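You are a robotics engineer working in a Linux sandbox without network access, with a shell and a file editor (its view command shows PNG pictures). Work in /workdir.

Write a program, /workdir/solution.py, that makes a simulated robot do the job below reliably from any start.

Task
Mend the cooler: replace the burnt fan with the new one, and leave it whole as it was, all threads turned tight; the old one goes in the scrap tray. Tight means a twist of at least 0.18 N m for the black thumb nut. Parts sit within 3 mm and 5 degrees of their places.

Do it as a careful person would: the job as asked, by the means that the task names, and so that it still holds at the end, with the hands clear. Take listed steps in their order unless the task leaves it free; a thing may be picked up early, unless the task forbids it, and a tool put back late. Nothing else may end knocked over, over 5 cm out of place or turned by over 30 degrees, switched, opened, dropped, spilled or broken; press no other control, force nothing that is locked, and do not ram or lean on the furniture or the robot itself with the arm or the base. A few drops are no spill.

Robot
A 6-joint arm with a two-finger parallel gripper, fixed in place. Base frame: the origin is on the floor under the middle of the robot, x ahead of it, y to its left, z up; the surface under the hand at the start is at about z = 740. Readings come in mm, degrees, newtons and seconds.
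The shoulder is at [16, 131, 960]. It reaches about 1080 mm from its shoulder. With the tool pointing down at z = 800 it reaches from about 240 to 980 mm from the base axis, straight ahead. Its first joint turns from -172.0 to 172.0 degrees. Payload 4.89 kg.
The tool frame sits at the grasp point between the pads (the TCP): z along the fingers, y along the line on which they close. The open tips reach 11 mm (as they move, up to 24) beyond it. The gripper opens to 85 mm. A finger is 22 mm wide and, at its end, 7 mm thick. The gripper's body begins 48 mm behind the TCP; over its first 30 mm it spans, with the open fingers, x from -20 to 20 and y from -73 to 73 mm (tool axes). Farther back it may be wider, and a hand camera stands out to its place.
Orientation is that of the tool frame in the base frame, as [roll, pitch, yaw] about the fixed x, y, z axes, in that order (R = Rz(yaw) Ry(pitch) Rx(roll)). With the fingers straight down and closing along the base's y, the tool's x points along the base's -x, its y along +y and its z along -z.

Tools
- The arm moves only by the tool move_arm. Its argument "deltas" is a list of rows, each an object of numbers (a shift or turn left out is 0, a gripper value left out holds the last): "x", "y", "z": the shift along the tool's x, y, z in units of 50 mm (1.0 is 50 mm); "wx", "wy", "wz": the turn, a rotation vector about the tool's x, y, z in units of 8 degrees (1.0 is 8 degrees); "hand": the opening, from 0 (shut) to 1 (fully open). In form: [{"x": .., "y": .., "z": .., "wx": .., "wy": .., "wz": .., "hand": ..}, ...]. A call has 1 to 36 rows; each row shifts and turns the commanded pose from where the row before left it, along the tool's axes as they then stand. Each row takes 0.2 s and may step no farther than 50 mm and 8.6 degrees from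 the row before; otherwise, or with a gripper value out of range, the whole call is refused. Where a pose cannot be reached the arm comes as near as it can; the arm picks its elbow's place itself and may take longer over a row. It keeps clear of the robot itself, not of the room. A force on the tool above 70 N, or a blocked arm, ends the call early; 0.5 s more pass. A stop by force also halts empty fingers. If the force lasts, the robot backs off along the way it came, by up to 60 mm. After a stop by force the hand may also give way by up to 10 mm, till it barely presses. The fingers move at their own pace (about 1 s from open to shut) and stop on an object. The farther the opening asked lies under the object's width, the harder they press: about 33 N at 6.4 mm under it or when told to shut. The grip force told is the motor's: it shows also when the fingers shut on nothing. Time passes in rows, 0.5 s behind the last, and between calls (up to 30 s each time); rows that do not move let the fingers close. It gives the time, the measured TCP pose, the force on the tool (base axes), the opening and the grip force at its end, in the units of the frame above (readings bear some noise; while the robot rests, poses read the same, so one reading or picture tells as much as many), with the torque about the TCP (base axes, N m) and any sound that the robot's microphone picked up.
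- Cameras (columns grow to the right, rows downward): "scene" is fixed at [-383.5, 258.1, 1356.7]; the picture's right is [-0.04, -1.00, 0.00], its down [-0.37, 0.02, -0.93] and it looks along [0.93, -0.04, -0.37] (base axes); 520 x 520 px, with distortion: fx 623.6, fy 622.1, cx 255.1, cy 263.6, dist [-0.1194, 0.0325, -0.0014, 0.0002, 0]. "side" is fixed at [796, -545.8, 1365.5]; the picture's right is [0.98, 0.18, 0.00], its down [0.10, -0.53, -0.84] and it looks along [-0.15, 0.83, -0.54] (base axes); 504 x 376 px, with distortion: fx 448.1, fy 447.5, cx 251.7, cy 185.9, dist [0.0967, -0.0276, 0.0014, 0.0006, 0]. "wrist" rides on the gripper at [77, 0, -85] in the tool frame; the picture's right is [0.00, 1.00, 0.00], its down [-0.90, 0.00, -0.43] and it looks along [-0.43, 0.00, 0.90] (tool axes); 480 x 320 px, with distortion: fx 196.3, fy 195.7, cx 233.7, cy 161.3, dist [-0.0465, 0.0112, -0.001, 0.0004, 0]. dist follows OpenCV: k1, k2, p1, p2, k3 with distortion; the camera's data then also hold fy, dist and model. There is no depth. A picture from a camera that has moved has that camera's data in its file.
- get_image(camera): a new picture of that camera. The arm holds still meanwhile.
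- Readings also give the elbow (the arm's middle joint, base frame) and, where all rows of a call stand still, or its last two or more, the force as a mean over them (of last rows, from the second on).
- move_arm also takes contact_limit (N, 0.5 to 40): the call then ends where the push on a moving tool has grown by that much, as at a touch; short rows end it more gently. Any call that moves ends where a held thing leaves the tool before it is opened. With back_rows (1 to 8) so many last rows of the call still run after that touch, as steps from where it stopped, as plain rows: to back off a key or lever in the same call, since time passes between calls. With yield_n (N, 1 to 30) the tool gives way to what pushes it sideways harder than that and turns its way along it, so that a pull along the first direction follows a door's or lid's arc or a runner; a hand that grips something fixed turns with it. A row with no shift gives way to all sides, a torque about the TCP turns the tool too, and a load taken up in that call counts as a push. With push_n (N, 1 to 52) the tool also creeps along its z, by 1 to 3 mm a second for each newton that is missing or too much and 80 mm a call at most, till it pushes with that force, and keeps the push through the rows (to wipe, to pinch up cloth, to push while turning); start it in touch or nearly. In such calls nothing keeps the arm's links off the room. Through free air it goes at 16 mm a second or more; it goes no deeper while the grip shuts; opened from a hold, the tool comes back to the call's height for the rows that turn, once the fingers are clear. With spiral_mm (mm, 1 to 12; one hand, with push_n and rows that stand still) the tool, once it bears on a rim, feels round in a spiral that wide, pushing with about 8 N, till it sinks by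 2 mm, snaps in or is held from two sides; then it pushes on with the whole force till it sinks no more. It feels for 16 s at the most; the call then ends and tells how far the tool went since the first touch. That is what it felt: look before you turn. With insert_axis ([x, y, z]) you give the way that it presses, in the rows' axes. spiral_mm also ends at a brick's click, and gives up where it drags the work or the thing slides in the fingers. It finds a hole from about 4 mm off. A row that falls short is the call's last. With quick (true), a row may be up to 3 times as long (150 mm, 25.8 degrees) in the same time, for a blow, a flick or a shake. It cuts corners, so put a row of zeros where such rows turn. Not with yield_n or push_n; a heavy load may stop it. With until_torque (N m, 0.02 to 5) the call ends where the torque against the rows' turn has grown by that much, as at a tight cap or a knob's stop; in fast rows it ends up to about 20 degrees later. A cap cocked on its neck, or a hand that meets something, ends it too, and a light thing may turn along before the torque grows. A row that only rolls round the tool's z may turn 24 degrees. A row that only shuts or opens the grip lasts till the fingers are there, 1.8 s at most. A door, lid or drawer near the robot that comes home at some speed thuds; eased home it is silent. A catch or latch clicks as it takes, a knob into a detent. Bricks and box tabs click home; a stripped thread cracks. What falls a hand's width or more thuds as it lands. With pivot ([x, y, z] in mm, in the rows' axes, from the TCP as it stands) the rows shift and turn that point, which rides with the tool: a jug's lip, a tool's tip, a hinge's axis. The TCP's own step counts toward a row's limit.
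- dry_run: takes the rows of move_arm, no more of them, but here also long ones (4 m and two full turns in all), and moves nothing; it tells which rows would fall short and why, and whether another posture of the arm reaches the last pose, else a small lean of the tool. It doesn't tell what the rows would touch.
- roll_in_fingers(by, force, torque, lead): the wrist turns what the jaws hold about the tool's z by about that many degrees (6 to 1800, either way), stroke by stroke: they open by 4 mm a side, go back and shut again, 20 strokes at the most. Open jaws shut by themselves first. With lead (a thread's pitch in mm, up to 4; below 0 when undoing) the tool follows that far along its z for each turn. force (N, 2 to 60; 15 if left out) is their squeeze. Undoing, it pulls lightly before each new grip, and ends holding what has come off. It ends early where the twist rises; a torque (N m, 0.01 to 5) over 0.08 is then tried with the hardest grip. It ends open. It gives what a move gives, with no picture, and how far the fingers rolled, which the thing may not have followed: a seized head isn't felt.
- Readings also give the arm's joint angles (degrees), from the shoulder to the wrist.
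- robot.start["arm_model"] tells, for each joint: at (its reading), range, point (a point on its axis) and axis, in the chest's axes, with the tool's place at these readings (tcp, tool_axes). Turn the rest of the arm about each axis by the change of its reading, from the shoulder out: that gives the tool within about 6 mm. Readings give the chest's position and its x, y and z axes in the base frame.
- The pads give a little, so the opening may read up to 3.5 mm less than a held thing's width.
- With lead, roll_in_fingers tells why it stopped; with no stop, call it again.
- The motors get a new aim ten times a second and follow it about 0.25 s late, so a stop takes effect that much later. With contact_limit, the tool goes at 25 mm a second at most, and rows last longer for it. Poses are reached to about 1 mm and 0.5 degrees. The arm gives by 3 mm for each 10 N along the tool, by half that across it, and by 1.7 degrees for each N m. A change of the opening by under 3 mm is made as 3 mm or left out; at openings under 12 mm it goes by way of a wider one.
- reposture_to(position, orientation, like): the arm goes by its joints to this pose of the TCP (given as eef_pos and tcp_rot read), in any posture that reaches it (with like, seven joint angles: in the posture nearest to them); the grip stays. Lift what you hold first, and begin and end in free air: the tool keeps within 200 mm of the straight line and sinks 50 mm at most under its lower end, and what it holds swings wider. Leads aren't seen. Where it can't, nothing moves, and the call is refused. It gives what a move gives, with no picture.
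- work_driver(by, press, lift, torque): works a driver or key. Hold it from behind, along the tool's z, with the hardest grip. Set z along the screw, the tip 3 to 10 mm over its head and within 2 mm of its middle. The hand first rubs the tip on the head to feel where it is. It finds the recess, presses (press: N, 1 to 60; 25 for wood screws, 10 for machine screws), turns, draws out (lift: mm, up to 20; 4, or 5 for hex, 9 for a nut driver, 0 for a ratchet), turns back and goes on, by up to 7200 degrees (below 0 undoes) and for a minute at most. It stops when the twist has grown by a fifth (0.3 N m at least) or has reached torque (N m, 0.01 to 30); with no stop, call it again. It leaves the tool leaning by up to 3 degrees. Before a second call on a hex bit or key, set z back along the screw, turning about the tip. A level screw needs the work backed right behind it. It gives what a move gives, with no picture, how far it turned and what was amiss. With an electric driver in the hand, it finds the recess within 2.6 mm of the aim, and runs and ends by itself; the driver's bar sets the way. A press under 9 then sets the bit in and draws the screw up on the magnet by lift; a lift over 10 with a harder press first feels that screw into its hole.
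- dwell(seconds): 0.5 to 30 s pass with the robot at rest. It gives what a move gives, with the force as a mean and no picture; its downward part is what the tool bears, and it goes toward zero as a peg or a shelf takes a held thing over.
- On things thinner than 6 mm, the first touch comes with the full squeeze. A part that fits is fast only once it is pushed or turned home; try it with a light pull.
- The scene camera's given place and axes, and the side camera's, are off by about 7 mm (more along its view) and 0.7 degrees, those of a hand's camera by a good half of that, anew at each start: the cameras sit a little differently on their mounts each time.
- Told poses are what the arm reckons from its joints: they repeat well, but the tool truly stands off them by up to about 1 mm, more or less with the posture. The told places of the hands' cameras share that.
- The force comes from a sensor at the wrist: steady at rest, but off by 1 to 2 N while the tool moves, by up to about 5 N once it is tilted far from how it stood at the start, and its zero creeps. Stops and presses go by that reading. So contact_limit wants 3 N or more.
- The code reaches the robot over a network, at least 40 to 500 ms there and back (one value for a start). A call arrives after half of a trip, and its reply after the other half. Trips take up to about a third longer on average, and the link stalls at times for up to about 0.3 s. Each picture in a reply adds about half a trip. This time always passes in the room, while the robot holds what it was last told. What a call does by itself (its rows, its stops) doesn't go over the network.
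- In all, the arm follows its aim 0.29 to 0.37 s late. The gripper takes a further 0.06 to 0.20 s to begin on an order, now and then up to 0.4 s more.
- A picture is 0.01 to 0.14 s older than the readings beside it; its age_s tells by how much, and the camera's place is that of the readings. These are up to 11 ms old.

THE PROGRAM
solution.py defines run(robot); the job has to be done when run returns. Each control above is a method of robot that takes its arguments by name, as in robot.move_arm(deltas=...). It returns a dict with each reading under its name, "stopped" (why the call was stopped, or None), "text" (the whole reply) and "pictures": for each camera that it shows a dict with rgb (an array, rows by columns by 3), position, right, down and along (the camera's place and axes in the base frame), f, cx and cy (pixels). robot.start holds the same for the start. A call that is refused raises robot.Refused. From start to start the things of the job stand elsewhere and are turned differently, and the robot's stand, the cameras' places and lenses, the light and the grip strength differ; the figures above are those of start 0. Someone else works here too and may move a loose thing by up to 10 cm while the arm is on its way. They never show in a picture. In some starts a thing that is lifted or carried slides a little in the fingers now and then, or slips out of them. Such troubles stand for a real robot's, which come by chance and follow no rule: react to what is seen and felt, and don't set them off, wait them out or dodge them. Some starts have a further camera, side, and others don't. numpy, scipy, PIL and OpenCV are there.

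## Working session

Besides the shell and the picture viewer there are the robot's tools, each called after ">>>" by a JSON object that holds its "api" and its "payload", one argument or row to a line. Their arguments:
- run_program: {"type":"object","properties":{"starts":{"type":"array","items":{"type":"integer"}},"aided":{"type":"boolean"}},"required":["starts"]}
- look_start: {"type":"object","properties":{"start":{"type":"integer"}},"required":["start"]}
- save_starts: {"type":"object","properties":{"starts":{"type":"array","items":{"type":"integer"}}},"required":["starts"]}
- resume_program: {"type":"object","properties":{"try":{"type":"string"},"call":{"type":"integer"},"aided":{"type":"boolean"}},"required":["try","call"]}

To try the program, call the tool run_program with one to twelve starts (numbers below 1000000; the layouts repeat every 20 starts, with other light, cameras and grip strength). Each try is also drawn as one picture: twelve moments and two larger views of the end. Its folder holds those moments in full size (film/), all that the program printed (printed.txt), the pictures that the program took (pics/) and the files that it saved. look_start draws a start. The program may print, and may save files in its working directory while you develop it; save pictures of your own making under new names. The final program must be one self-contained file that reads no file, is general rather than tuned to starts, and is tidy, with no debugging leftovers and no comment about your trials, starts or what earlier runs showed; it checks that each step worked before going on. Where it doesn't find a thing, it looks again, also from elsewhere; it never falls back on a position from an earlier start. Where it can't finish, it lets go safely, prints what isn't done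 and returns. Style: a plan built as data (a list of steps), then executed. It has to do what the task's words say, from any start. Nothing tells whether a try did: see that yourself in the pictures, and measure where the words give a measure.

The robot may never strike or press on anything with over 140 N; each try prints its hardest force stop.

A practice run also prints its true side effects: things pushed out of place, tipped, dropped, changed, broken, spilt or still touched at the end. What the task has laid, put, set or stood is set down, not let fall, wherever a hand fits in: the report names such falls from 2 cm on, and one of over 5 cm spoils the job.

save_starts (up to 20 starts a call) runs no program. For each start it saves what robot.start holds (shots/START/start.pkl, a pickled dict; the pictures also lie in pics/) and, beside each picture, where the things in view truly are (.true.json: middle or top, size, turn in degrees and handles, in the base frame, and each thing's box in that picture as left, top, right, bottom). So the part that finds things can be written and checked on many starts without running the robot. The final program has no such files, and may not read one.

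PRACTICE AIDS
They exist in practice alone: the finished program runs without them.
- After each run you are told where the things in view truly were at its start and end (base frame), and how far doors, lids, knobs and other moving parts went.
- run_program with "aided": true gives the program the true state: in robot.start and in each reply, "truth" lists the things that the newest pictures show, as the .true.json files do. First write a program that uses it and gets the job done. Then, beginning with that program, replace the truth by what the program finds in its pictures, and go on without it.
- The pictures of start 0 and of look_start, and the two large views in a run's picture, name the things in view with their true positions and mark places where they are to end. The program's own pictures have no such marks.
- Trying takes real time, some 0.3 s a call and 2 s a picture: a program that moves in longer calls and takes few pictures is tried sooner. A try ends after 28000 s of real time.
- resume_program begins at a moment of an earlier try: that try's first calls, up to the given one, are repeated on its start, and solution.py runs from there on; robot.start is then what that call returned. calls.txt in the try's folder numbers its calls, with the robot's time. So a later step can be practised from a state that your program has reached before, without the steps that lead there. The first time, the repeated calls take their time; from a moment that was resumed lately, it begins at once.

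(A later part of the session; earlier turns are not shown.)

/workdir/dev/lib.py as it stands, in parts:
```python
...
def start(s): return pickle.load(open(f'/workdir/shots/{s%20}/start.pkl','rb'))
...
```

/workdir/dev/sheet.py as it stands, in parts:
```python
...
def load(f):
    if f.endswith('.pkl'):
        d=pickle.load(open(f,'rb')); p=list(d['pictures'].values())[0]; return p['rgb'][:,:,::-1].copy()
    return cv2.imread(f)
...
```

View /workdir/v/a.png

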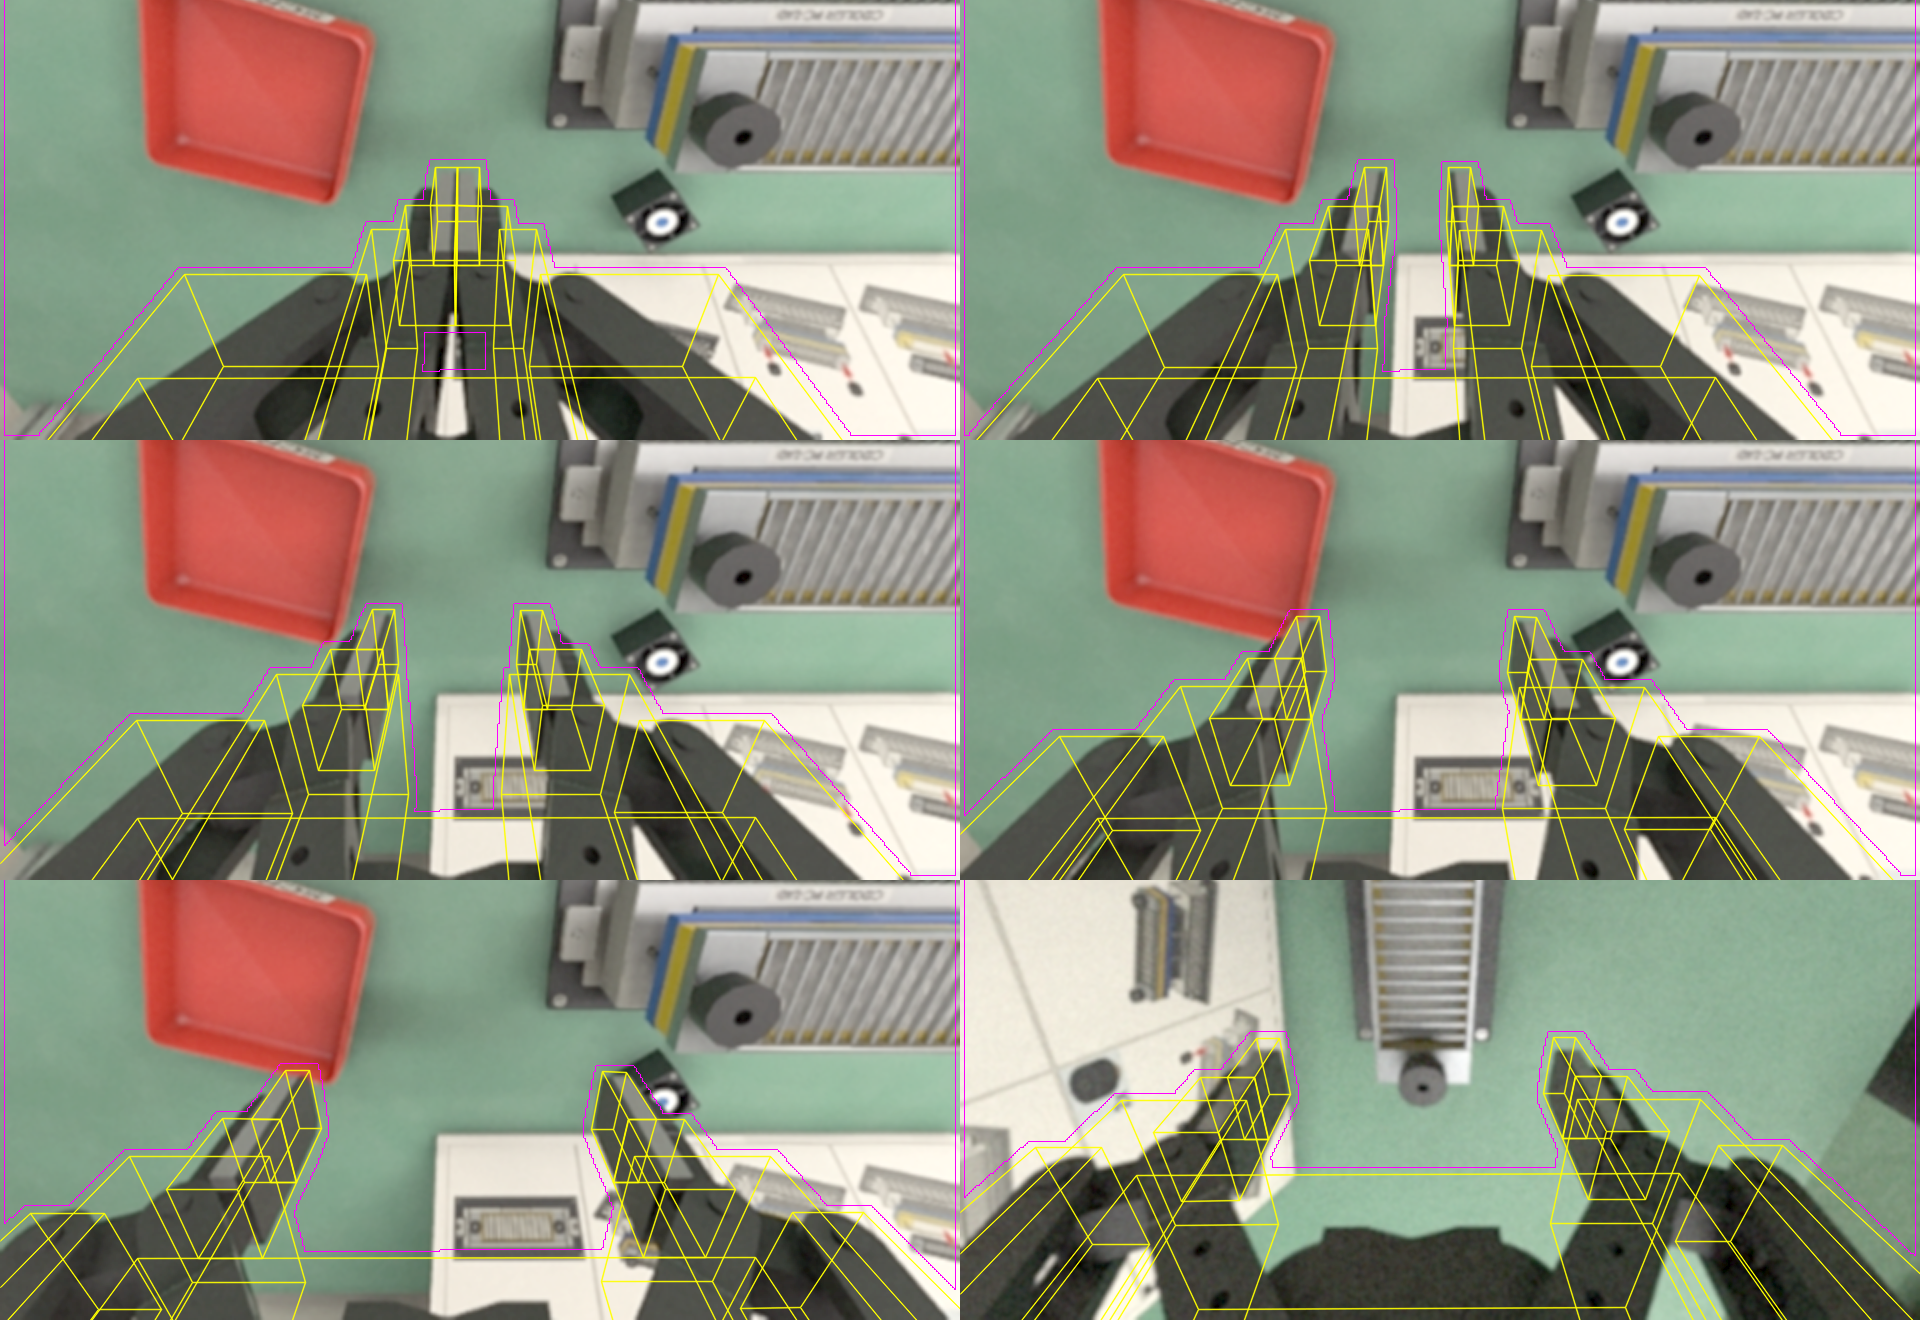

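```bash
cd /workdir && cat dev/e6.py dev/e7.py; for r in 008 009; do echo == $r; ls runs/${r}_start10; cut -c1-210 runs/${r}_start10/printed.txt | tail -45; done; python3 - <<'E'
import pickle
for s in range(20):
    d=pickle.load(open(f'/workdir/shots/{s}/start.pkl','rb')); print(s,d['chest position'],d['chest axes'][0],d['eef_pos'],d['tcp_rot'],d['joint angles'][-1],d['arm_model']['point'][0])
E
```

```text
def run(robot):
    a=Arm(robot)
    s=np.array([630,-68,0.])
    D=down(180)
    for dx,dy in ((0,0),(1,0),(1.5,0),(2,0),(3,0),(0,1),(0,2),(0,-2),(0,3),(0,0)):
        a.go([a.cp[0],a.cp[1],886],quiet=True); a.fine(s+[dx,dy,885],D); a.go(s+[dx,dy,872],D,step=1.5,contact_limit=4)
        tr(a,'nut','wrist')
    a.go(s+[0,0,886],quiet=True)
    a.raw([dict(wz=-3)]*5,'wind')
    a.go(a.cp-[0,0,12],step=1.5,contact_limit=4)
    for i in range(10):
        a.raw([dict(wz=3,z=1/15/50)]*12,'do',until_torque=0.15); tr(a,'nut','wrist')
        if a.last['stopped']: break
        if i<2:
            a.raw([dict(z=-1.5/50)]*2+[{}]*2,'pull'); a.raw([dict(z=3/50)],'back')
        a.hand(36)
        a.raw([dict(wz=-3)]*12,'wind'); a.hand(0)
    print(a.last['text'])
    for i in range(3):
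        a.raw([dict(wz=0.5)]*10,'tight',until_torque=0.15); tr(a,'nut','wrist')
def run(robot):
    a=Arm(robot)
    for i in range(12):
        a.raw([dict(wz=0.5),{},{}],'tight'); print('      ',a.last['wrist_torque'], [k for k in a.last if 'ound' in k or 'heard' in k])
    tr(a,'nut,grille','wrist')
    a.hand(36); a.raw([dict(wz=-3)]*8,'wind'); a.hand(0)
    for i in range(30):
        a.raw([dict(wz=0.75),{},{}],'tight'); print('      ',a.last['wrist_torque'], [(k,a.last[k]) for k in a.last if 'ound' in k or 'heard' in k])
        if i%5==4: tr(a,'nut,grille','wrist')
    print(a.last['text'])
== 008
calls.txt
film
film.png
pics
printed.txt
solution.py
   TRUTH [('thumb nut', [630.0, -68.0, 857.0], -117.0, 0), ('thumb nut', [797.0, -14.0, 748.0], 48.0, 0)]
hand 36 t 831.5 p [630.3, -67.7, 876.6] [-179.9, 0.1, 11.6] F [0.2, 0.7, 0.8] Tz 0.04 w 35.6 ff 0.0 j7 148.1  
wind t 834.7 p [629.3, -68.3, 876.0] [179.6, 0.0, -59.9] F [0.1, -0.2, 0.7] Tz 0.03 w 35.6 ff 0.1 j7 -140.3  
hand 0 t 836.2 p [630.2, -67.7, 876.1] [179.9, 0.0, -59.8] F [3.4, 1.5, 1.0] Tz 0.04 w 25.1 ff 34.7 j7 -140.4  
do t 839.4 p [630.1, -67.7, 875.4] [-179.9, 0.1, 12.1] F [1.9, 2.3, 2.9] Tz 0.07 w 25.1 ff 34.8 j7 147.6  
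   TRUTH [('thumb nut', [630.0, -68.0, 856.0], -46.0, 0), ('thumb nut', [797.0, -14.0, 748.0], 48.0, 0)]
hand 36 t 840.8 p [629.2, -68.3, 874.6] [179.8, 0.5, 11.9] F [-0.6, 0.7, 1.3] Tz 0.04 w 35.9 ff 0.1 j7 147.9  
wind t 844.0 p [629.2, -68.3, 874.6] [179.7, 0.1, -60.0] F [-0.5, 1.6, 1.4] Tz 0.01 w 35.9 ff 0.2 j7 -140.3  
hand 0 t 845.6 p [630.1, -67.4, 874.7] [179.9, 0.1, -59.9] F [3.3, 3.5, 1.0] Tz 0.02 w 25.1 ff 34.9 j7 -140.3  
do t 848.8 p [630.2, -67.7, 874.0] [180.0, 0.1, 12.1] F [1.1, 2.9, 1.6] Tz 0.05 w 24.8 ff 34.7 j7 147.6  
   TRUTH [('thumb nut', [630.0, -68.0, 855.0], 27.0, 0), ('thumb nut', [797.0, -14.0, 748.0], 48.0, 0)]
hand 36 t 850.3 p [629.7, -68.8, 873.9] [-179.6, 0.4, 12.0] F [-0.2, 0.3, 0.2] Tz 0.03 w 35.9 ff 0.0 j7 147.6  
wind t 853.5 p [629.3, -68.7, 873.4] [179.7, 0.0, -59.9] F [-0.5, 0.8, 0.3] Tz 0.03 w 35.9 ff 0.0 j7 -140.3  
hand 0 t 854.9 p [630.3, -67.7, 873.9] [179.9, -0.1, -59.9] F [3.0, 2.3, 0.1] Tz 0.04 w 25.9 ff 34.9 j7 -140.4  
do t 858.0 p [630.6, -67.7, 872.8] [-179.9, 0.2, 12.3] F [4.5, 1.3, 1.8] Tz 0.06 w 25.9 ff 35.2 j7 147.4  
   TRUTH [('thumb nut', [630.0, -68.0, 855.0], 100.0, 0), ('thumb nut', [797.0, -14.0, 748.0], 48.0, 0)]
hand 36 t 860.0 p [630.6, -67.7, 872.8] [-179.9, 0.1, 12.0] F [0.7, 0.2, 0.5] Tz 0.03 w 35.6 ff 0.1 j7 147.7  
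wind t 863.2 p [629.0, -68.0, 872.2] [179.9, 0.3, -59.7] F [0.0, 1.0, 0.8] Tz 0.03 w 35.6 ff 0.0 j7 -140.7  
hand 0 t 864.5 p [630.0, -67.5, 872.4] [179.9, 0.3, -59.8] F [4.0, 2.4, 0.2] Tz 0.06 w 24.0 ff 35.1 j7 -140.5  
do t 867.7 p [630.0, -67.7, 871.4] [180.0, 0.1, 12.0] F [2.1, 3.9, 0.3] Tz 0.06 w 24.0 ff 34.8 j7 147.7  
   TRUTH [('thumb nut', [630.0, -68.0, 854.0], 171.0, 0), ('thumb nut', [797.0, -14.0, 748.0], 48.0, 0)]
hand 36 t 869.7 p [630.1, -67.7, 871.4] [-180.0, 0.2, 11.7] F [-0.4, 0.3, 0.7] Tz 0.01 w 35.9 ff 0.0 j7 148.0  
wind t 872.9 p [629.2, -68.5, 871.5] [179.7, 0.0, -59.9] F [-0.2, 1.3, 0.3] Tz 0.03 w 35.9 ff 0.0 j7 -140.4  
hand 0 t 874.3 p [630.3, -67.8, 871.6] [179.8, 0.1, -59.8] F [2.5, 2.8, 0.6] Tz -0.02 w 25.7 ff 34.4 j7 -140.5  
do t 878.0 p [630.1, -67.9, 870.8] [-179.9, -0.2, 66.2] F [-0.2, 1.1, 0.3] Tz -0.06 w 25.7 ff 35.4 j7 93.5 stopped in row 11: the torque grew by the amount asked; the commanded  
   TRUTH [('thumb nut', [630.0, -68.0, 853.0], -62.0, 0), ('thumb nut', [797.0, -14.0, 748.0], 48.0, 0)]
t: 878.0
eef_pos: [630.1, -67.9, 870.8]
tcp_rot: [-179.9, -0.2, 66.2]
contact_force: [-0.2, 1.1, 0.3]
wrist_torque: [-0.06, -0.06, -0.06]
gripper_width: 25.7
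finger_force: 35.4
joint angles: [-20.3, 20.9, 0.0, 107.6, 128.4, 89.8, 93.5]
elbow: [205.0, -46.0, 1357.1]
joints allow a turn about the tool's z of: [80.0, -260.0]
chest position: [0.1, 0.1, 960.0]
chest axes: [[1.0, 0.0, 0.0], [0.0, 1.0, 0.0], [0.0, 0.0, 1.0]]
stopped in row 11: the torque grew by the amount asked; the commanded pose is now the measured one
tight t 879.7 p [630.1, -67.9, 870.8] [-179.9, -0.2, 58.2] F [0.1, 0.7, 0.6] Tz -0.08 w 25.7 ff 34.5 j7 101.5 stopped in row 3: the torque grew by the amount asked; the commanded p 
   TRUTH [('thumb nut', [630.0, -68.0, 853.0], -71.0, 0), ('thumb nut', [797.0, -14.0, 748.0], 48.0, 0)]
tight t 881.3 p [630.1, -67.9, 870.8] [180.0, -0.2, 50.1] F [0.4, 0.6, 0.6] Tz -0.11 w 25.7 ff 34.8 j7 109.6 stopped in row 3: the torque grew by the amount asked; the commanded p 
   TRUTH [('thumb nut', [630.0, -68.0, 853.0], -79.0, 0), ('thumb nut', [797.0, -14.0, 748.0], 48.0, 0)]
tight t 882.7 p [630.1, -67.9, 870.8] [-179.9, -0.2, 45.9] F [-0.1, 1.0, 0.7] Tz -0.11 w 25.7 ff 34.3 j7 113.7 stopped in row 3: the torque grew by the amount asked; the commanded p 
   TRUTH [('thumb nut', [630.0, -68.0, 853.0], -83.0, 0), ('thumb nut', [797.0, -14.0, 748.0], 48.0, 0)]
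== 009
calls.txt
film
film.png
pics
printed.txt
solution.py
       [-0.15, 0.08, 0.22] []
tight t 924.7 p [630.2, -67.9, 869.8] [179.9, 0.0, 109.6] F [0.0, 0.6, -2.4] Tz 0.16 w 25.7 ff 34.2 j7 50.1  
       [-0.09, -0.07, 0.16] []
tight t 926.1 p [630.2, -67.9, 869.5] [-180.0, 0.0, 103.4] F [-0.4, -0.3, -3.0] Tz 0.14 w 25.1 ff 34.8 j7 56.3  
       [0.03, 0.02, 0.14] []
tight t 927.4 p [630.1, -67.9, 869.4] [180.0, -0.1, 97.5] F [-0.5, 0.5, -5.4] Tz 0.11 w 24.3 ff 35.0 j7 62.1  
       [-0.14, 0.0, 0.11] []
tight t 928.8 p [630.1, -68.0, 869.4] [-180.0, -0.1, 91.8] F [-0.3, -0.5, -6.3] Tz 0.21 w 24.0 ff 34.9 j7 67.9  
       [0.05, -0.07, 0.21] []
   TRUTH [('an grille', [629.0, -149.0, 843.0], -90.0, 2), ('thumb nut', [630.0, -68.0, 853.0], 158.0, 0), ('thumb nut', [797.0, -14.0, 748.0], 48.0, 0)]
tight t 930.3 p [630.1, -68.1, 869.4] [179.9, -0.1, 85.5] F [-0.3, 0.2, -6.2] Tz 0.29 w 24.0 ff 34.5 j7 74.2  
       [-0.08, -0.06, 0.29] []
tight t 931.7 p [630.0, -68.0, 869.4] [-180.0, -0.1, 79.6] F [-0.6, 0.2, -5.5] Tz 0.33 w 24.0 ff 34.9 j7 80.1  
       [-0.06, -0.04, 0.33] []
tight t 933.1 p [630.0, -68.0, 869.4] [179.9, -0.1, 73.8] F [-0.5, 1.2, -6.0] Tz 0.37 w 24.0 ff 34.6 j7 85.9  
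       [-0.22, 0.04, 0.37] []
tight t 934.5 p [630.0, -68.0, 869.4] [180.0, -0.1, 67.6] F [-1.3, 0.9, -5.1] Tz 0.39 w 24.0 ff 35.1 j7 92.0  
       [-0.16, -0.06, 0.39] []
tight t 935.9 p [630.0, -67.9, 869.4] [180.0, 0.0, 62.0] F [-2.1, 1.8, -4.2] Tz 0.41 w 24.0 ff 34.6 j7 97.7  
       [-0.19, -0.16, 0.41] []
   TRUTH [('an grille', [629.0, -149.0, 843.0], -90.0, 3), ('thumb nut', [630.0, -68.0, 853.0], 130.0, 0), ('thumb nut', [797.0, -14.0, 748.0], 48.0, 0)]
tight t 937.4 p [630.0, -67.8, 869.4] [-180.0, 0.0, 56.2] F [-0.8, 0.6, -6.5] Tz 0.66 w 24.3 ff 34.7 j7 103.5  
       [-0.05, -0.05, 0.66] []
tight t 938.8 p [630.1, -67.8, 869.2] [-180.0, -0.2, 50.1] F [-0.8, 0.4, -5.2] Tz 0.58 w 25.1 ff 34.7 j7 109.5  
       [-0.03, -0.03, 0.58] []
tight t 940.2 p [630.1, -67.8, 869.1] [-180.0, -0.2, 44.0] F [-0.3, -0.5, -6.4] Tz 0.43 w 25.7 ff 34.7 j7 115.6  
       [-0.08, 0.02, 0.43] []
tight t 941.5 p [629.8, -67.9, 869.1] [-180.0, -0.1, 37.7] F [-1.6, -0.5, -5.4] Tz 0.32 w 25.9 ff 34.9 j7 122.0  
       [-0.04, 0.07, 0.32] []
tight t 942.9 p [630.2, -67.6, 869.1] [180.0, -0.1, 31.6] F [0.5, -0.1, -5.0] Tz 0.26 w 25.7 ff 34.8 j7 128.1  
       [0.12, -0.07, 0.26] []
   TRUTH [('an grille', [629.0, -149.0, 843.0], -90.0, 3), ('thumb nut', [630.0, -68.0, 853.0], 128.0, 0), ('thumb nut', [797.0, -14.0, 748.0], 48.0, 0)]
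t: 942.9
eef_pos: [630.2, -67.6, 869.1]
tcp_rot: [180.0, -0.1, 31.6]
contact_force: [0.5, -0.1, -5.0]
mean force: [0.06, 0.38, -5.17]
wrist_torque: [0.12, -0.07, 0.26]
gripper_width: 25.7
finger_force: 34.8
joint angles: [-20.3, 21.0, 0.0, 107.8, 128.8, 89.9, 128.1]
elbow: [205.1, -45.9, 1357.2]
joints allow a turn about the tool's z of: [40.0, -300.0]
chest position: [0.3, 0.1, 960.0]
chest axes: [[1.0, 0.0, -0.0002], [0.0, 1.0, 0.0], [0.0002, 0.0, 1.0]]
0 [-0.2, 0.2, 960.1] [1.0, 0.0, 0.0] [487.7, 283.2, 1099.6] [180.0, 0.1, 180.0] 18.4 [60.0, 0.0, 0.0]
1 [0.1, -0.0, 960.0] [1.0, 0.0004, 0.0] [381.6, -255.0, 1122.9] [179.9, 0.0, -180.0] -57.5 [60.0, 0.0, 0.0]
2 [0.1, 0.0, 960.2] [1.0, 0.0004, 0.0] [322.0, -298.2, 1032.0] [-179.8, 0.0, -179.8] -68.6 [60.0, 0.0, 0.0]
3 [0.2, 0.1, 959.9] [1.0, 0.0004, 0.0] [456.5, -447.3, 1064.9] [180.0, 0.0, -179.9] -61.5 [60.0, 0.0, 0.0]
4 [0.1, -0.0, 960.2] [1.0, 0.0, 0.0] [635.9, 8.2, 1115.0] [-180.0, 0.0, 180.0] -12.6 [60.0, 0.0, 0.0]
5 [-0.1, -0.0, 959.8] [1.0, 0.0, 0.0] [568.0, -255.0, 1062.8] [180.0, -0.1, -179.9] -40.3 [60.0, 0.0, 0.0]
6 [0.1, -0.1, 959.9] [1.0, 0.0004, 0.0] [559.1, -34.4, 1131.2] [-180.0, -0.1, 180.0] -19.5 [60.0, 0.0, 0.0]
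7 [-0.0, -0.1, 959.9] [1.0, 0.0004, 0.0] [480.4, 72.3, 1132.6] [180.0, 0.0, 180.0] -8.6 [60.0, 0.0, 0.0]
8 [0.0, 0.0, 960.2] [1.0, 0.0, 0.0] [522.0, 143.4, 1122.2] [180.0, -0.1, 180.0] 1.1 [60.0, 0.0, 0.0]
9 [-0.1, -0.0, 960.1] [1.0, 0.0, 0.0] [487.8, 229.2, 1058.4] [180.0, 0.0, -180.0] 12.2 [60.0, 0.0, 0.0]
10 [0.1, 0.1, 960.0] [1.0, 0.0004, 0.0] [526.2, -154.4, 1030.4] [-180.0, 0.0, -180.0] -34.2 [60.0, 0.0, 0.0]
11 [0.0, 0.2, 960.0] [1.0, 0.0, 0.0] [347.7, 474.6, 1084.4] [180.0, 0.0, 180.0] 44.8 [60.0, 0.0, 0.0]
12 [0.2, -0.1, 960.1] [1.0, 0.0004, 0.0] [328.7, -498.6, 1056.9] [-179.9, 0.0, 180.0] -75.4 [60.0, 0.0, 0.0]
13 [0.1, -0.1, 960.1] [1.0, 0.0, 0.0] [561.0, -7.8, 1053.9] [-180.0, -0.1, 180.0] -16.4 [60.0, 0.0, 0.0]
14 [-0.0, 0.1, 960.1] [1.0, 0.0004, 0.0] [433.3, -223.2, 1119.9] [-179.9, -0.1, -180.0] -48.7 [60.0, 0.0, 0.0]
15 [-0.1, -0.2, 960.1] [1.0, 0.0004, 0.0] [339.7, -314.1, 1057.5] [-179.9, 0.0, -179.8] -67.0 [60.0, 0.0, 0.0]
16 [0.0, -0.2, 960.1] [1.0, 0.0004, 0.0] [278.1, -486.7, 1132.5] [-180.0, 0.0, -180.0] -80.4 [60.0, 0.0, 0.0]
17 [0.1, -0.1, 959.9] [1.0, 0.0004, 0.0] [575.7, -128.0, 1083.3] [180.0, 0.0, -179.9] -28.6 [60.0, 0.0, 0.0]
18 [0.2, -0.2, 960.0] [1.0, 0.0, 0.0] [404.9, 293.7, 1122.9] [180.0, 0.0, 180.0] 23.2 [60.0, 0.0, 0.0]
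19 [-0.0, 0.0, 959.8] [1.0, 0.0, 0.0] [221.4, -394.2, 1046.8] [-179.9, 0.0, -179.8] -86.3 [60.0, 0.0, 0.0]
```

```bash
cd /workdir && grep -v '^       \[' runs/009_start10/printed.txt | cut -c1-150 | head -52 | awk '{ if ($1=="tight") print $3, $7, $10, "Fz",$14, "Tz",$16, "w",$18, "j7",$22; else print }'; grep -v '^       \[' runs/004_start10/printed.txt | cut -c1-200 | head -30;  cut -c1-170 runs/005_start10/printed.txt | head -50
```

```text
879.4 870.9] 63.4] Fz 1.5] Tz 0.07 w 25.7 j7 96.2
880.8 870.9] 59.4] Fz 1.5] Tz 0.06 w 25.7 j7 100.3
882.2 870.9] 55.4] Fz 0.7] Tz 0.08 w 25.7 j7 104.3
883.6 870.9] 51.2] Fz 1.4] Tz 0.08 w 25.7 j7 108.4
884.9 870.9] 47.4] Fz 0.6] Tz 0.09 w 25.7 j7 112.2
886.3 870.8] 43.4] Fz 0.8] Tz 0.1 w 25.7 j7 116.3
887.7 870.8] 39.4] Fz 0.2] Tz 0.1 w 25.7 j7 120.3
889.1 870.8] 35.3] Fz 0.3] Tz 0.08 w 25.7 j7 124.4
890.5 870.8] 31.2] Fz 1.2] Tz 0.1 w 25.7 j7 128.5
891.8 870.8] 27.3] Fz 0.3] Tz 0.08 w 25.7 j7 132.3
893.2 870.8] 23.1] Fz 1.1] Tz 0.1 w 25.7 j7 136.5
894.6 870.8] 19.4] Fz 0.3] Tz 0.1 w 25.7 j7 140.2
   TRUTH [('an grille', [630.0, -149.0, 842.0], -90.0, 1), ('thumb nut', [630.0, -68.0, 853.0], -109.0, 0), ('thumb nut', [797.0, -14.0, 748.0], 48.0,
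hand 36 t 896.1 p [630.0, -67.7, 870.8] [-179.9, -0.2, 19.3] F [-1.0, 0.4, 0.6] Tz 0.01 w 36.5 ff 0.1 j7 140.3  
wind t 898.5 p [630.0, -67.7, 870.8] [179.7, 0.2, -148.9] F [0.3, 0.7, 0.8] Tz 0.01 w 36.5 ff 0.1 j7 -51.5  
hand 0 t 899.9 p [630.0, -67.7, 871.0] [179.7, 0.2, -148.9] F [0.3, 0.7, 0.9] Tz 0.03 w 25.7 ff 35.0 j7 -51.5  
901.2 871.0] -154.6] Fz 0.1] Tz 0.1 w 25.7 j7 -45.9
902.6 871.0] -160.8] Fz 0.3] Tz 0.13 w 25.7 j7 -39.6
904.0 870.9] -166.6] Fz 2.2] Tz 0.1 w 25.7 j7 -33.8
905.4 870.9] -172.6] Fz 0.7] Tz 0.12 w 25.7 j7 -27.8
906.8 870.9] -178.7] Fz 0.4] Tz 0.11 w 25.7 j7 -21.7
   TRUTH [('an grille', [630.0, -149.0, 842.0], -90.0, 2), ('thumb nut', [630.0, -68.0, 853.0], -139.0, 0), ('thumb nut', [797.0, -14.0, 748.0], 48.0,
908.3 870.9] 175.4] Fz 0.8] Tz 0.17 w 25.7 j7 -15.8
909.6 870.9] 169.3] Fz 1.0] Tz 0.18 w 25.7 j7 -9.7
911.0 870.9] 163.6] Fz 0.7] Tz 0.16 w 25.7 j7 -4.0
912.4 870.8] 157.7] Fz 1.1] Tz 0.13 w 25.7 j7 1.8
913.8 870.8] 151.6] Fz 1.5] Tz 0.28 w 25.7 j7 7.9
   TRUTH [('an grille', [630.0, -149.0, 843.0], -90.0, 2), ('thumb nut', [630.0, -68.0, 853.0], -168.0, 0), ('thumb nut', [797.0, -14.0, 748.0], 48.0,
915.3 870.8] 145.8] Fz 0.6] Tz 0.24 w 25.7 j7 13.8
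916.7 870.8] 139.7] Fz 0.4] Tz 0.35 w 25.9 j7 19.9
918.1 870.8] 133.7] Fz 0.3] Tz 0.3 w 25.9 j7 25.9
919.5 870.8] 127.7] Fz 0.7] Tz 0.33 w 25.9 j7 31.9
920.8 870.7] 121.6] Fz 0.4] Tz 0.28 w 25.9 j7 38.1
   TRUTH [('an grille', [630.0, -149.0, 843.0], -90.0, 2), ('thumb nut', [630.0, -68.0, 853.0], 165.0, 0), ('thumb nut', [797.0, -14.0, 748.0], 48.0, 
922.4 870.4] 115.7] Fz 0.2] Tz 0.22 w 25.9 j7 44.0
924.7 869.8] 109.6] Fz -2.4] Tz 0.16 w 25.7 j7 50.1
926.1 869.5] 103.4] Fz -3.0] Tz 0.14 w 25.1 j7 56.3
927.4 869.4] 97.5] Fz -5.4] Tz 0.11 w 24.3 j7 62.1
928.8 869.4] 91.8] Fz -6.3] Tz 0.21 w 24.0 j7 67.9
   TRUTH [('an grille', [629.0, -149.0, 843.0], -90.0, 2), ('thumb nut', [630.0, -68.0, 853.0], 158.0, 0), ('thumb nut', [797.0, -14.0, 748.0], 48.0, 
930.3 869.4] 85.5] Fz -6.2] Tz 0.29 w 24.0 j7 74.2
931.7 869.4] 79.6] Fz -5.5] Tz 0.33 w 24.0 j7 80.1
933.1 869.4] 73.8] Fz -6.0] Tz 0.37 w 24.0 j7 85.9
934.5 869.4] 67.6] Fz -5.1] Tz 0.39 w 24.0 j7 92.0
935.9 869.4] 62.0] Fz -4.2] Tz 0.41 w 24.0 j7 97.7
   TRUTH [('an grille', [629.0, -149.0, 843.0], -90.0, 3), ('thumb nut', [630.0, -68.0, 853.0], 130.0, 0), ('thumb nut', [797.0, -14.0, 748.0], 48.0, 
937.4 869.4] 56.2] Fz -6.5] Tz 0.66 w 24.3 j7 103.5
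938.8 869.2] 50.1] Fz -5.2] Tz 0.58 w 25.1 j7 109.5
940.2 869.1] 44.0] Fz -6.4] Tz 0.43 w 25.7 j7 115.6
941.5 869.1] 37.7] Fz -5.4] Tz 0.32 w 25.9 j7 122.0
942.9 869.1] 31.6] Fz -5.0] Tz 0.26 w 25.7 j7 128.1
   TRUTH [('an grille', [629.0, -149.0, 843.0], -90.0, 3), ('thumb nut', [630.0, -68.0, 853.0], 128.0, 0), ('thumb nut', [797.0, -14.0, 748.0], 48.0, 
cmd[ 630. -150.  950.] t 1.6 p [629.5, -150.2, 950.5] rot [-180.0, -0.1, -180.0] F [-0.3, 0.3, 0.3] T [-0.03, -0.07, 0.03] w 85.3 ff 0.2 j7 -27.9 stop None pics []
   dwell t 3.2 p [629.3, -150.2, 950.4] rot [-180.0, 0.0, -180.0] F [-0.6, 0.3, 0.4] T [-0.04, -0.09, 0.04] w 85.3 ff 0.1 j7 -27.9 stop None pics []
   zero t 4.1 p [629.3, -150.2, 950.4] rot [-180.0, 0.0, -180.0] F [-0.6, 0.3, 0.5] T [-0.03, -0.09, 0.04] w 85.3 ff 0.1 j7 -27.9 stop None pics []
cmd[480. -50. 900.] t 7.3 p [480.1, -50.5, 899.8] rot [179.8, 0.0, 90.2] F [-0.4, 1.0, 0.1] T [-0.11, -0.07, 0.03] w 85.3 ff 0.1 j7 64.4 stop None pics []
   dwell t 8.9 p [479.8, -50.0, 900.0] rot [179.9, 0.0, 89.8] F [-0.6, 0.8, 0.7] T [-0.1, -0.1, 0.02] w 85.3 ff 0.0 j7 64.9 stop None pics []
   zero t 9.9 p [479.8, -50.1, 900.0] rot [179.9, 0.0, 89.8] F [-0.4, 0.9, 0.9] T [-0.11, -0.08, 0.02] w 85.3 ff 0.0 j7 64.9 stop None pics []
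cmd[ 480. -250.  900.] t 11.8 p [479.6, -250.4, 899.5] rot [179.9, -0.1, 89.8] F [-0.3, 0.6, 0.4] T [-0.08, -0.07, 0.02] w 85.3 ff 0.1 j7 43.4 stop None pics []
   dwell t 13.4 p [479.7, -250.1, 899.6] rot [179.8, 0.0, 89.8] F [-0.1, 0.5, 0.3] T [-0.08, -0.04, 0.02] w 85.3 ff 0.0 j7 43.4 stop None pics []
   zero t 14.4 p [479.7, -250.1, 899.6] rot [179.8, 0.0, 89.8] F [-0.4, 0.7, 0.2] T [-0.1, -0.07, 0.02] w 85.3 ff 0.0 j7 43.4 stop None pics []
cmd[480. -50. 850.] t 17.6 p [479.7, -49.8, 849.3] rot [-180.0, 0.0, -179.9] F [0.1, 0.6, 0.5] T [-0.08, -0.02, 0.02] w 85.3 ff 0.0 j7 -25.4 stop None pics []
   dwell t 19.2 p [479.7, -50.1, 849.4] rot [179.9, 0.1, -180.0] F [0.0, 0.4, 0.5] T [-0.06, -0.03, 0.02] w 85.3 ff 0.0 j7 -25.4 stop None pics []
   zero t 20.2 p [479.7, -50.1, 849.4] rot [179.9, 0.1, -180.0] F [0.0, 0.3, 0.8] T [-0.05, -0.03, 0.02] w 85.3 ff 0.0 j7 -25.4 stop None pics []
cmd[ 480. -150.  800.] t 21.5 p [479.7, -150.6, 799.2] rot [179.7, 0.1, 180.0] F [-0.1, 0.1, 0.5] T [-0.02, -0.03, 0.01] w 85.3 ff 0.1 j7 -37.4 stop None pics []
   dwell t 23.1 p [479.6, -150.3, 799.2] rot [179.9, 0.1, -180.0] F [-0.2, 0.3, 0.6] T [-0.03, -0.03, 0.02] w 85.3 ff 0.1 j7 -37.3 stop None pics []
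   zero t 24.1 p [479.6, -150.2, 799.1] rot [179.9, 0.1, -180.0] F [0.0, 0.2, 0.6] T [-0.02, -0.01, 0.02] w 85.3 ff 0.0 j7 -37.3 stop None pics []
hand 85 t 25.1 p [479.6, -150.2, 799.1] rot [179.9, 0.1, -180.0] F [-0.1, 0.3, 0.6] T [-0.03, -0.04, 0.02] w 85.3 ff 0.1 j7 -37.3 stop None pics []
go[ 480. -150.  770.] t 26.1 p [479.7, -150.2, 770.2] rot [179.8, 0.0, -180.0] F [-0.1, 0.5, 0.9] T [-0.09, -0.02, 0.03] w 85.3 ff 0.0 j7 -37.3 stop None pics []
go[ 480. -150.  740.] t 29.1 p [480.3, -149.9, 750.8] rot [-179.8, -0.3, -180.0] F [-0.6, 0.3, 1.1] T [-0.03, -0.12, 0.01] w 85.3 ff 0.2 j7 -36.9 stop stopped in row 12: the force on the tool changed 
t: 29.1
go[ 480. -150.  780.] t 30.1 p [479.6, -150.0, 779.8] rot [179.9, 0.1, -180.0] F [-0.1, 0.5, -0.8] T [-0.07, -0.01, 0.0] w 85.3 ff 0.1 j7 -37.3 stop None pics []
hand 60 t 31.7 p [479.1, -150.0, 780.3] rot [179.9, 0.2, -180.0] F [0.3, 0.8, -0.3] T [-0.07, 0.02, -0.01] w 60.5 ff 0.1 j7 -37.3 stop None pics []
go[ 480. -150.  770.] t 32.7 p [480.5, -149.9, 769.7] rot [179.9, 0.2, -180.0] F [-0.4, 0.5, 0.4] T [-0.07, -0.07, 0.05] w 60.5 ff 0.1 j7 -37.2 stop None pics []
go[ 480. -150.  740.] t 34.9 p [480.4, -150.2, 758.6] rot [-179.8, -0.1, -180.0] F [0.2, 0.0, 1.9] T [0.03, -0.03, 0.03] w 60.5 ff 0.1 j7 -37.0 stop stopped in row 8: the force on the tool changed by 
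t: 34.9
go[ 480. -150.  780.] t 35.9 p [480.4, -149.9, 780.1] rot [179.9, 0.2, 180.0] F [-0.4, 0.9, 0.6] T [-0.1, -0.06, 0.0] w 60.5 ff 0.1 j7 -37.2 stop None pics []
hand 52 t 37.0 p [480.4, -149.9, 780.1] rot [179.8, 0.2, 180.0] F [-0.2, 0.8, 0.5] T [-0.1, -0.05, 0.01] w 52.4 ff 0.0 j7 -37.2 stop None pics []
go[ 480. -150.  770.] t 38.0 p [479.4, -149.6, 770.0] rot [-179.8, -0.1, -180.0] F [-0.4, 0.4, 1.5] T [-0.06, -0.07, 0.02] w 52.4 ff 0.1 j7 -37.0 stop None pics []
go[ 480. -150.  740.] t 40.2 p [480.3, -150.0, 760.5] rot [-179.8, -0.1, -180.0] F [0.1, 0.6, 0.8] T [-0.07, -0.01, 0.01] w 52.4 ff 0.2 j7 -37.0 stop stopped in row 8: the force on the tool changed by
t: 40.2
go[ 480. -150.  780.] t 41.1 p [479.6, -149.7, 779.5] rot [179.8, 0.2, -180.0] F [0.0, 0.1, -0.1] T [0.0, -0.02, -0.01] w 52.4 ff 0.1 j7 -37.3 stop None pics []
t: 273.7 | eef_pos: [630.2, -67.6, 884.7] | contact_force: [-0.1, 0.2, -0.3] | wrist_torque: [0.0, -0.02, 0.01] | gripper_width: 25.9 | finger_force: 34.7 | fingers rolle
   TRUTH [('black thumb nut', [630.0, -68.0, 865.0], 41.0, 1), ('black thumb nut', [630.0, -232.0, 853.0], -90.0, 0)]
{'stopped': None, 'text': 'taken', 'taken': ''}
go[630.2 -67.6 899.7] t 275.4 p [630.2, -67.7, 899.8] rot [179.5, 0.4, -50.1] F [-0.5, 1.0, -0.4] T [-0.14, -0.1, 0.01] w 25.9 ff 34.6 j7 -150.1 stop None pics []
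   TRUTH [('black thumb nut', [630.0, -68.0, 880.0], 41.0, 1), ('black thumb nut', [630.0, -232.0, 853.0], -90.0, 0)]
go[630.2 -67.7 924.8] t 277.5 p [630.7, -68.3, 925.5] rot [179.5, 0.4, -50.1] F [0.7, 0.8, -0.4] T [-0.12, 0.11, 0.0] w 25.9 ff 34.6 j7 -150.1 stop None pics []
go[630 -68 930] t 281.9 p [630.5, -67.8, 929.7] rot [179.8, -0.1, -179.6] F [-0.2, 0.4, -0.8] T [-0.04, -0.06, -0.01] w 25.9 ff 34.7 j7 -20.7 stop None pics []
go[700 -68 915] t 283.1 p [700.5, -67.9, 915.3] rot [-179.8, 0.0, 179.9] F [-0.3, 0.4, 0.0] T [-0.03, -0.07, 0.01] w 25.9 ff 35.0 j7 -17.9 stop None pics []
```

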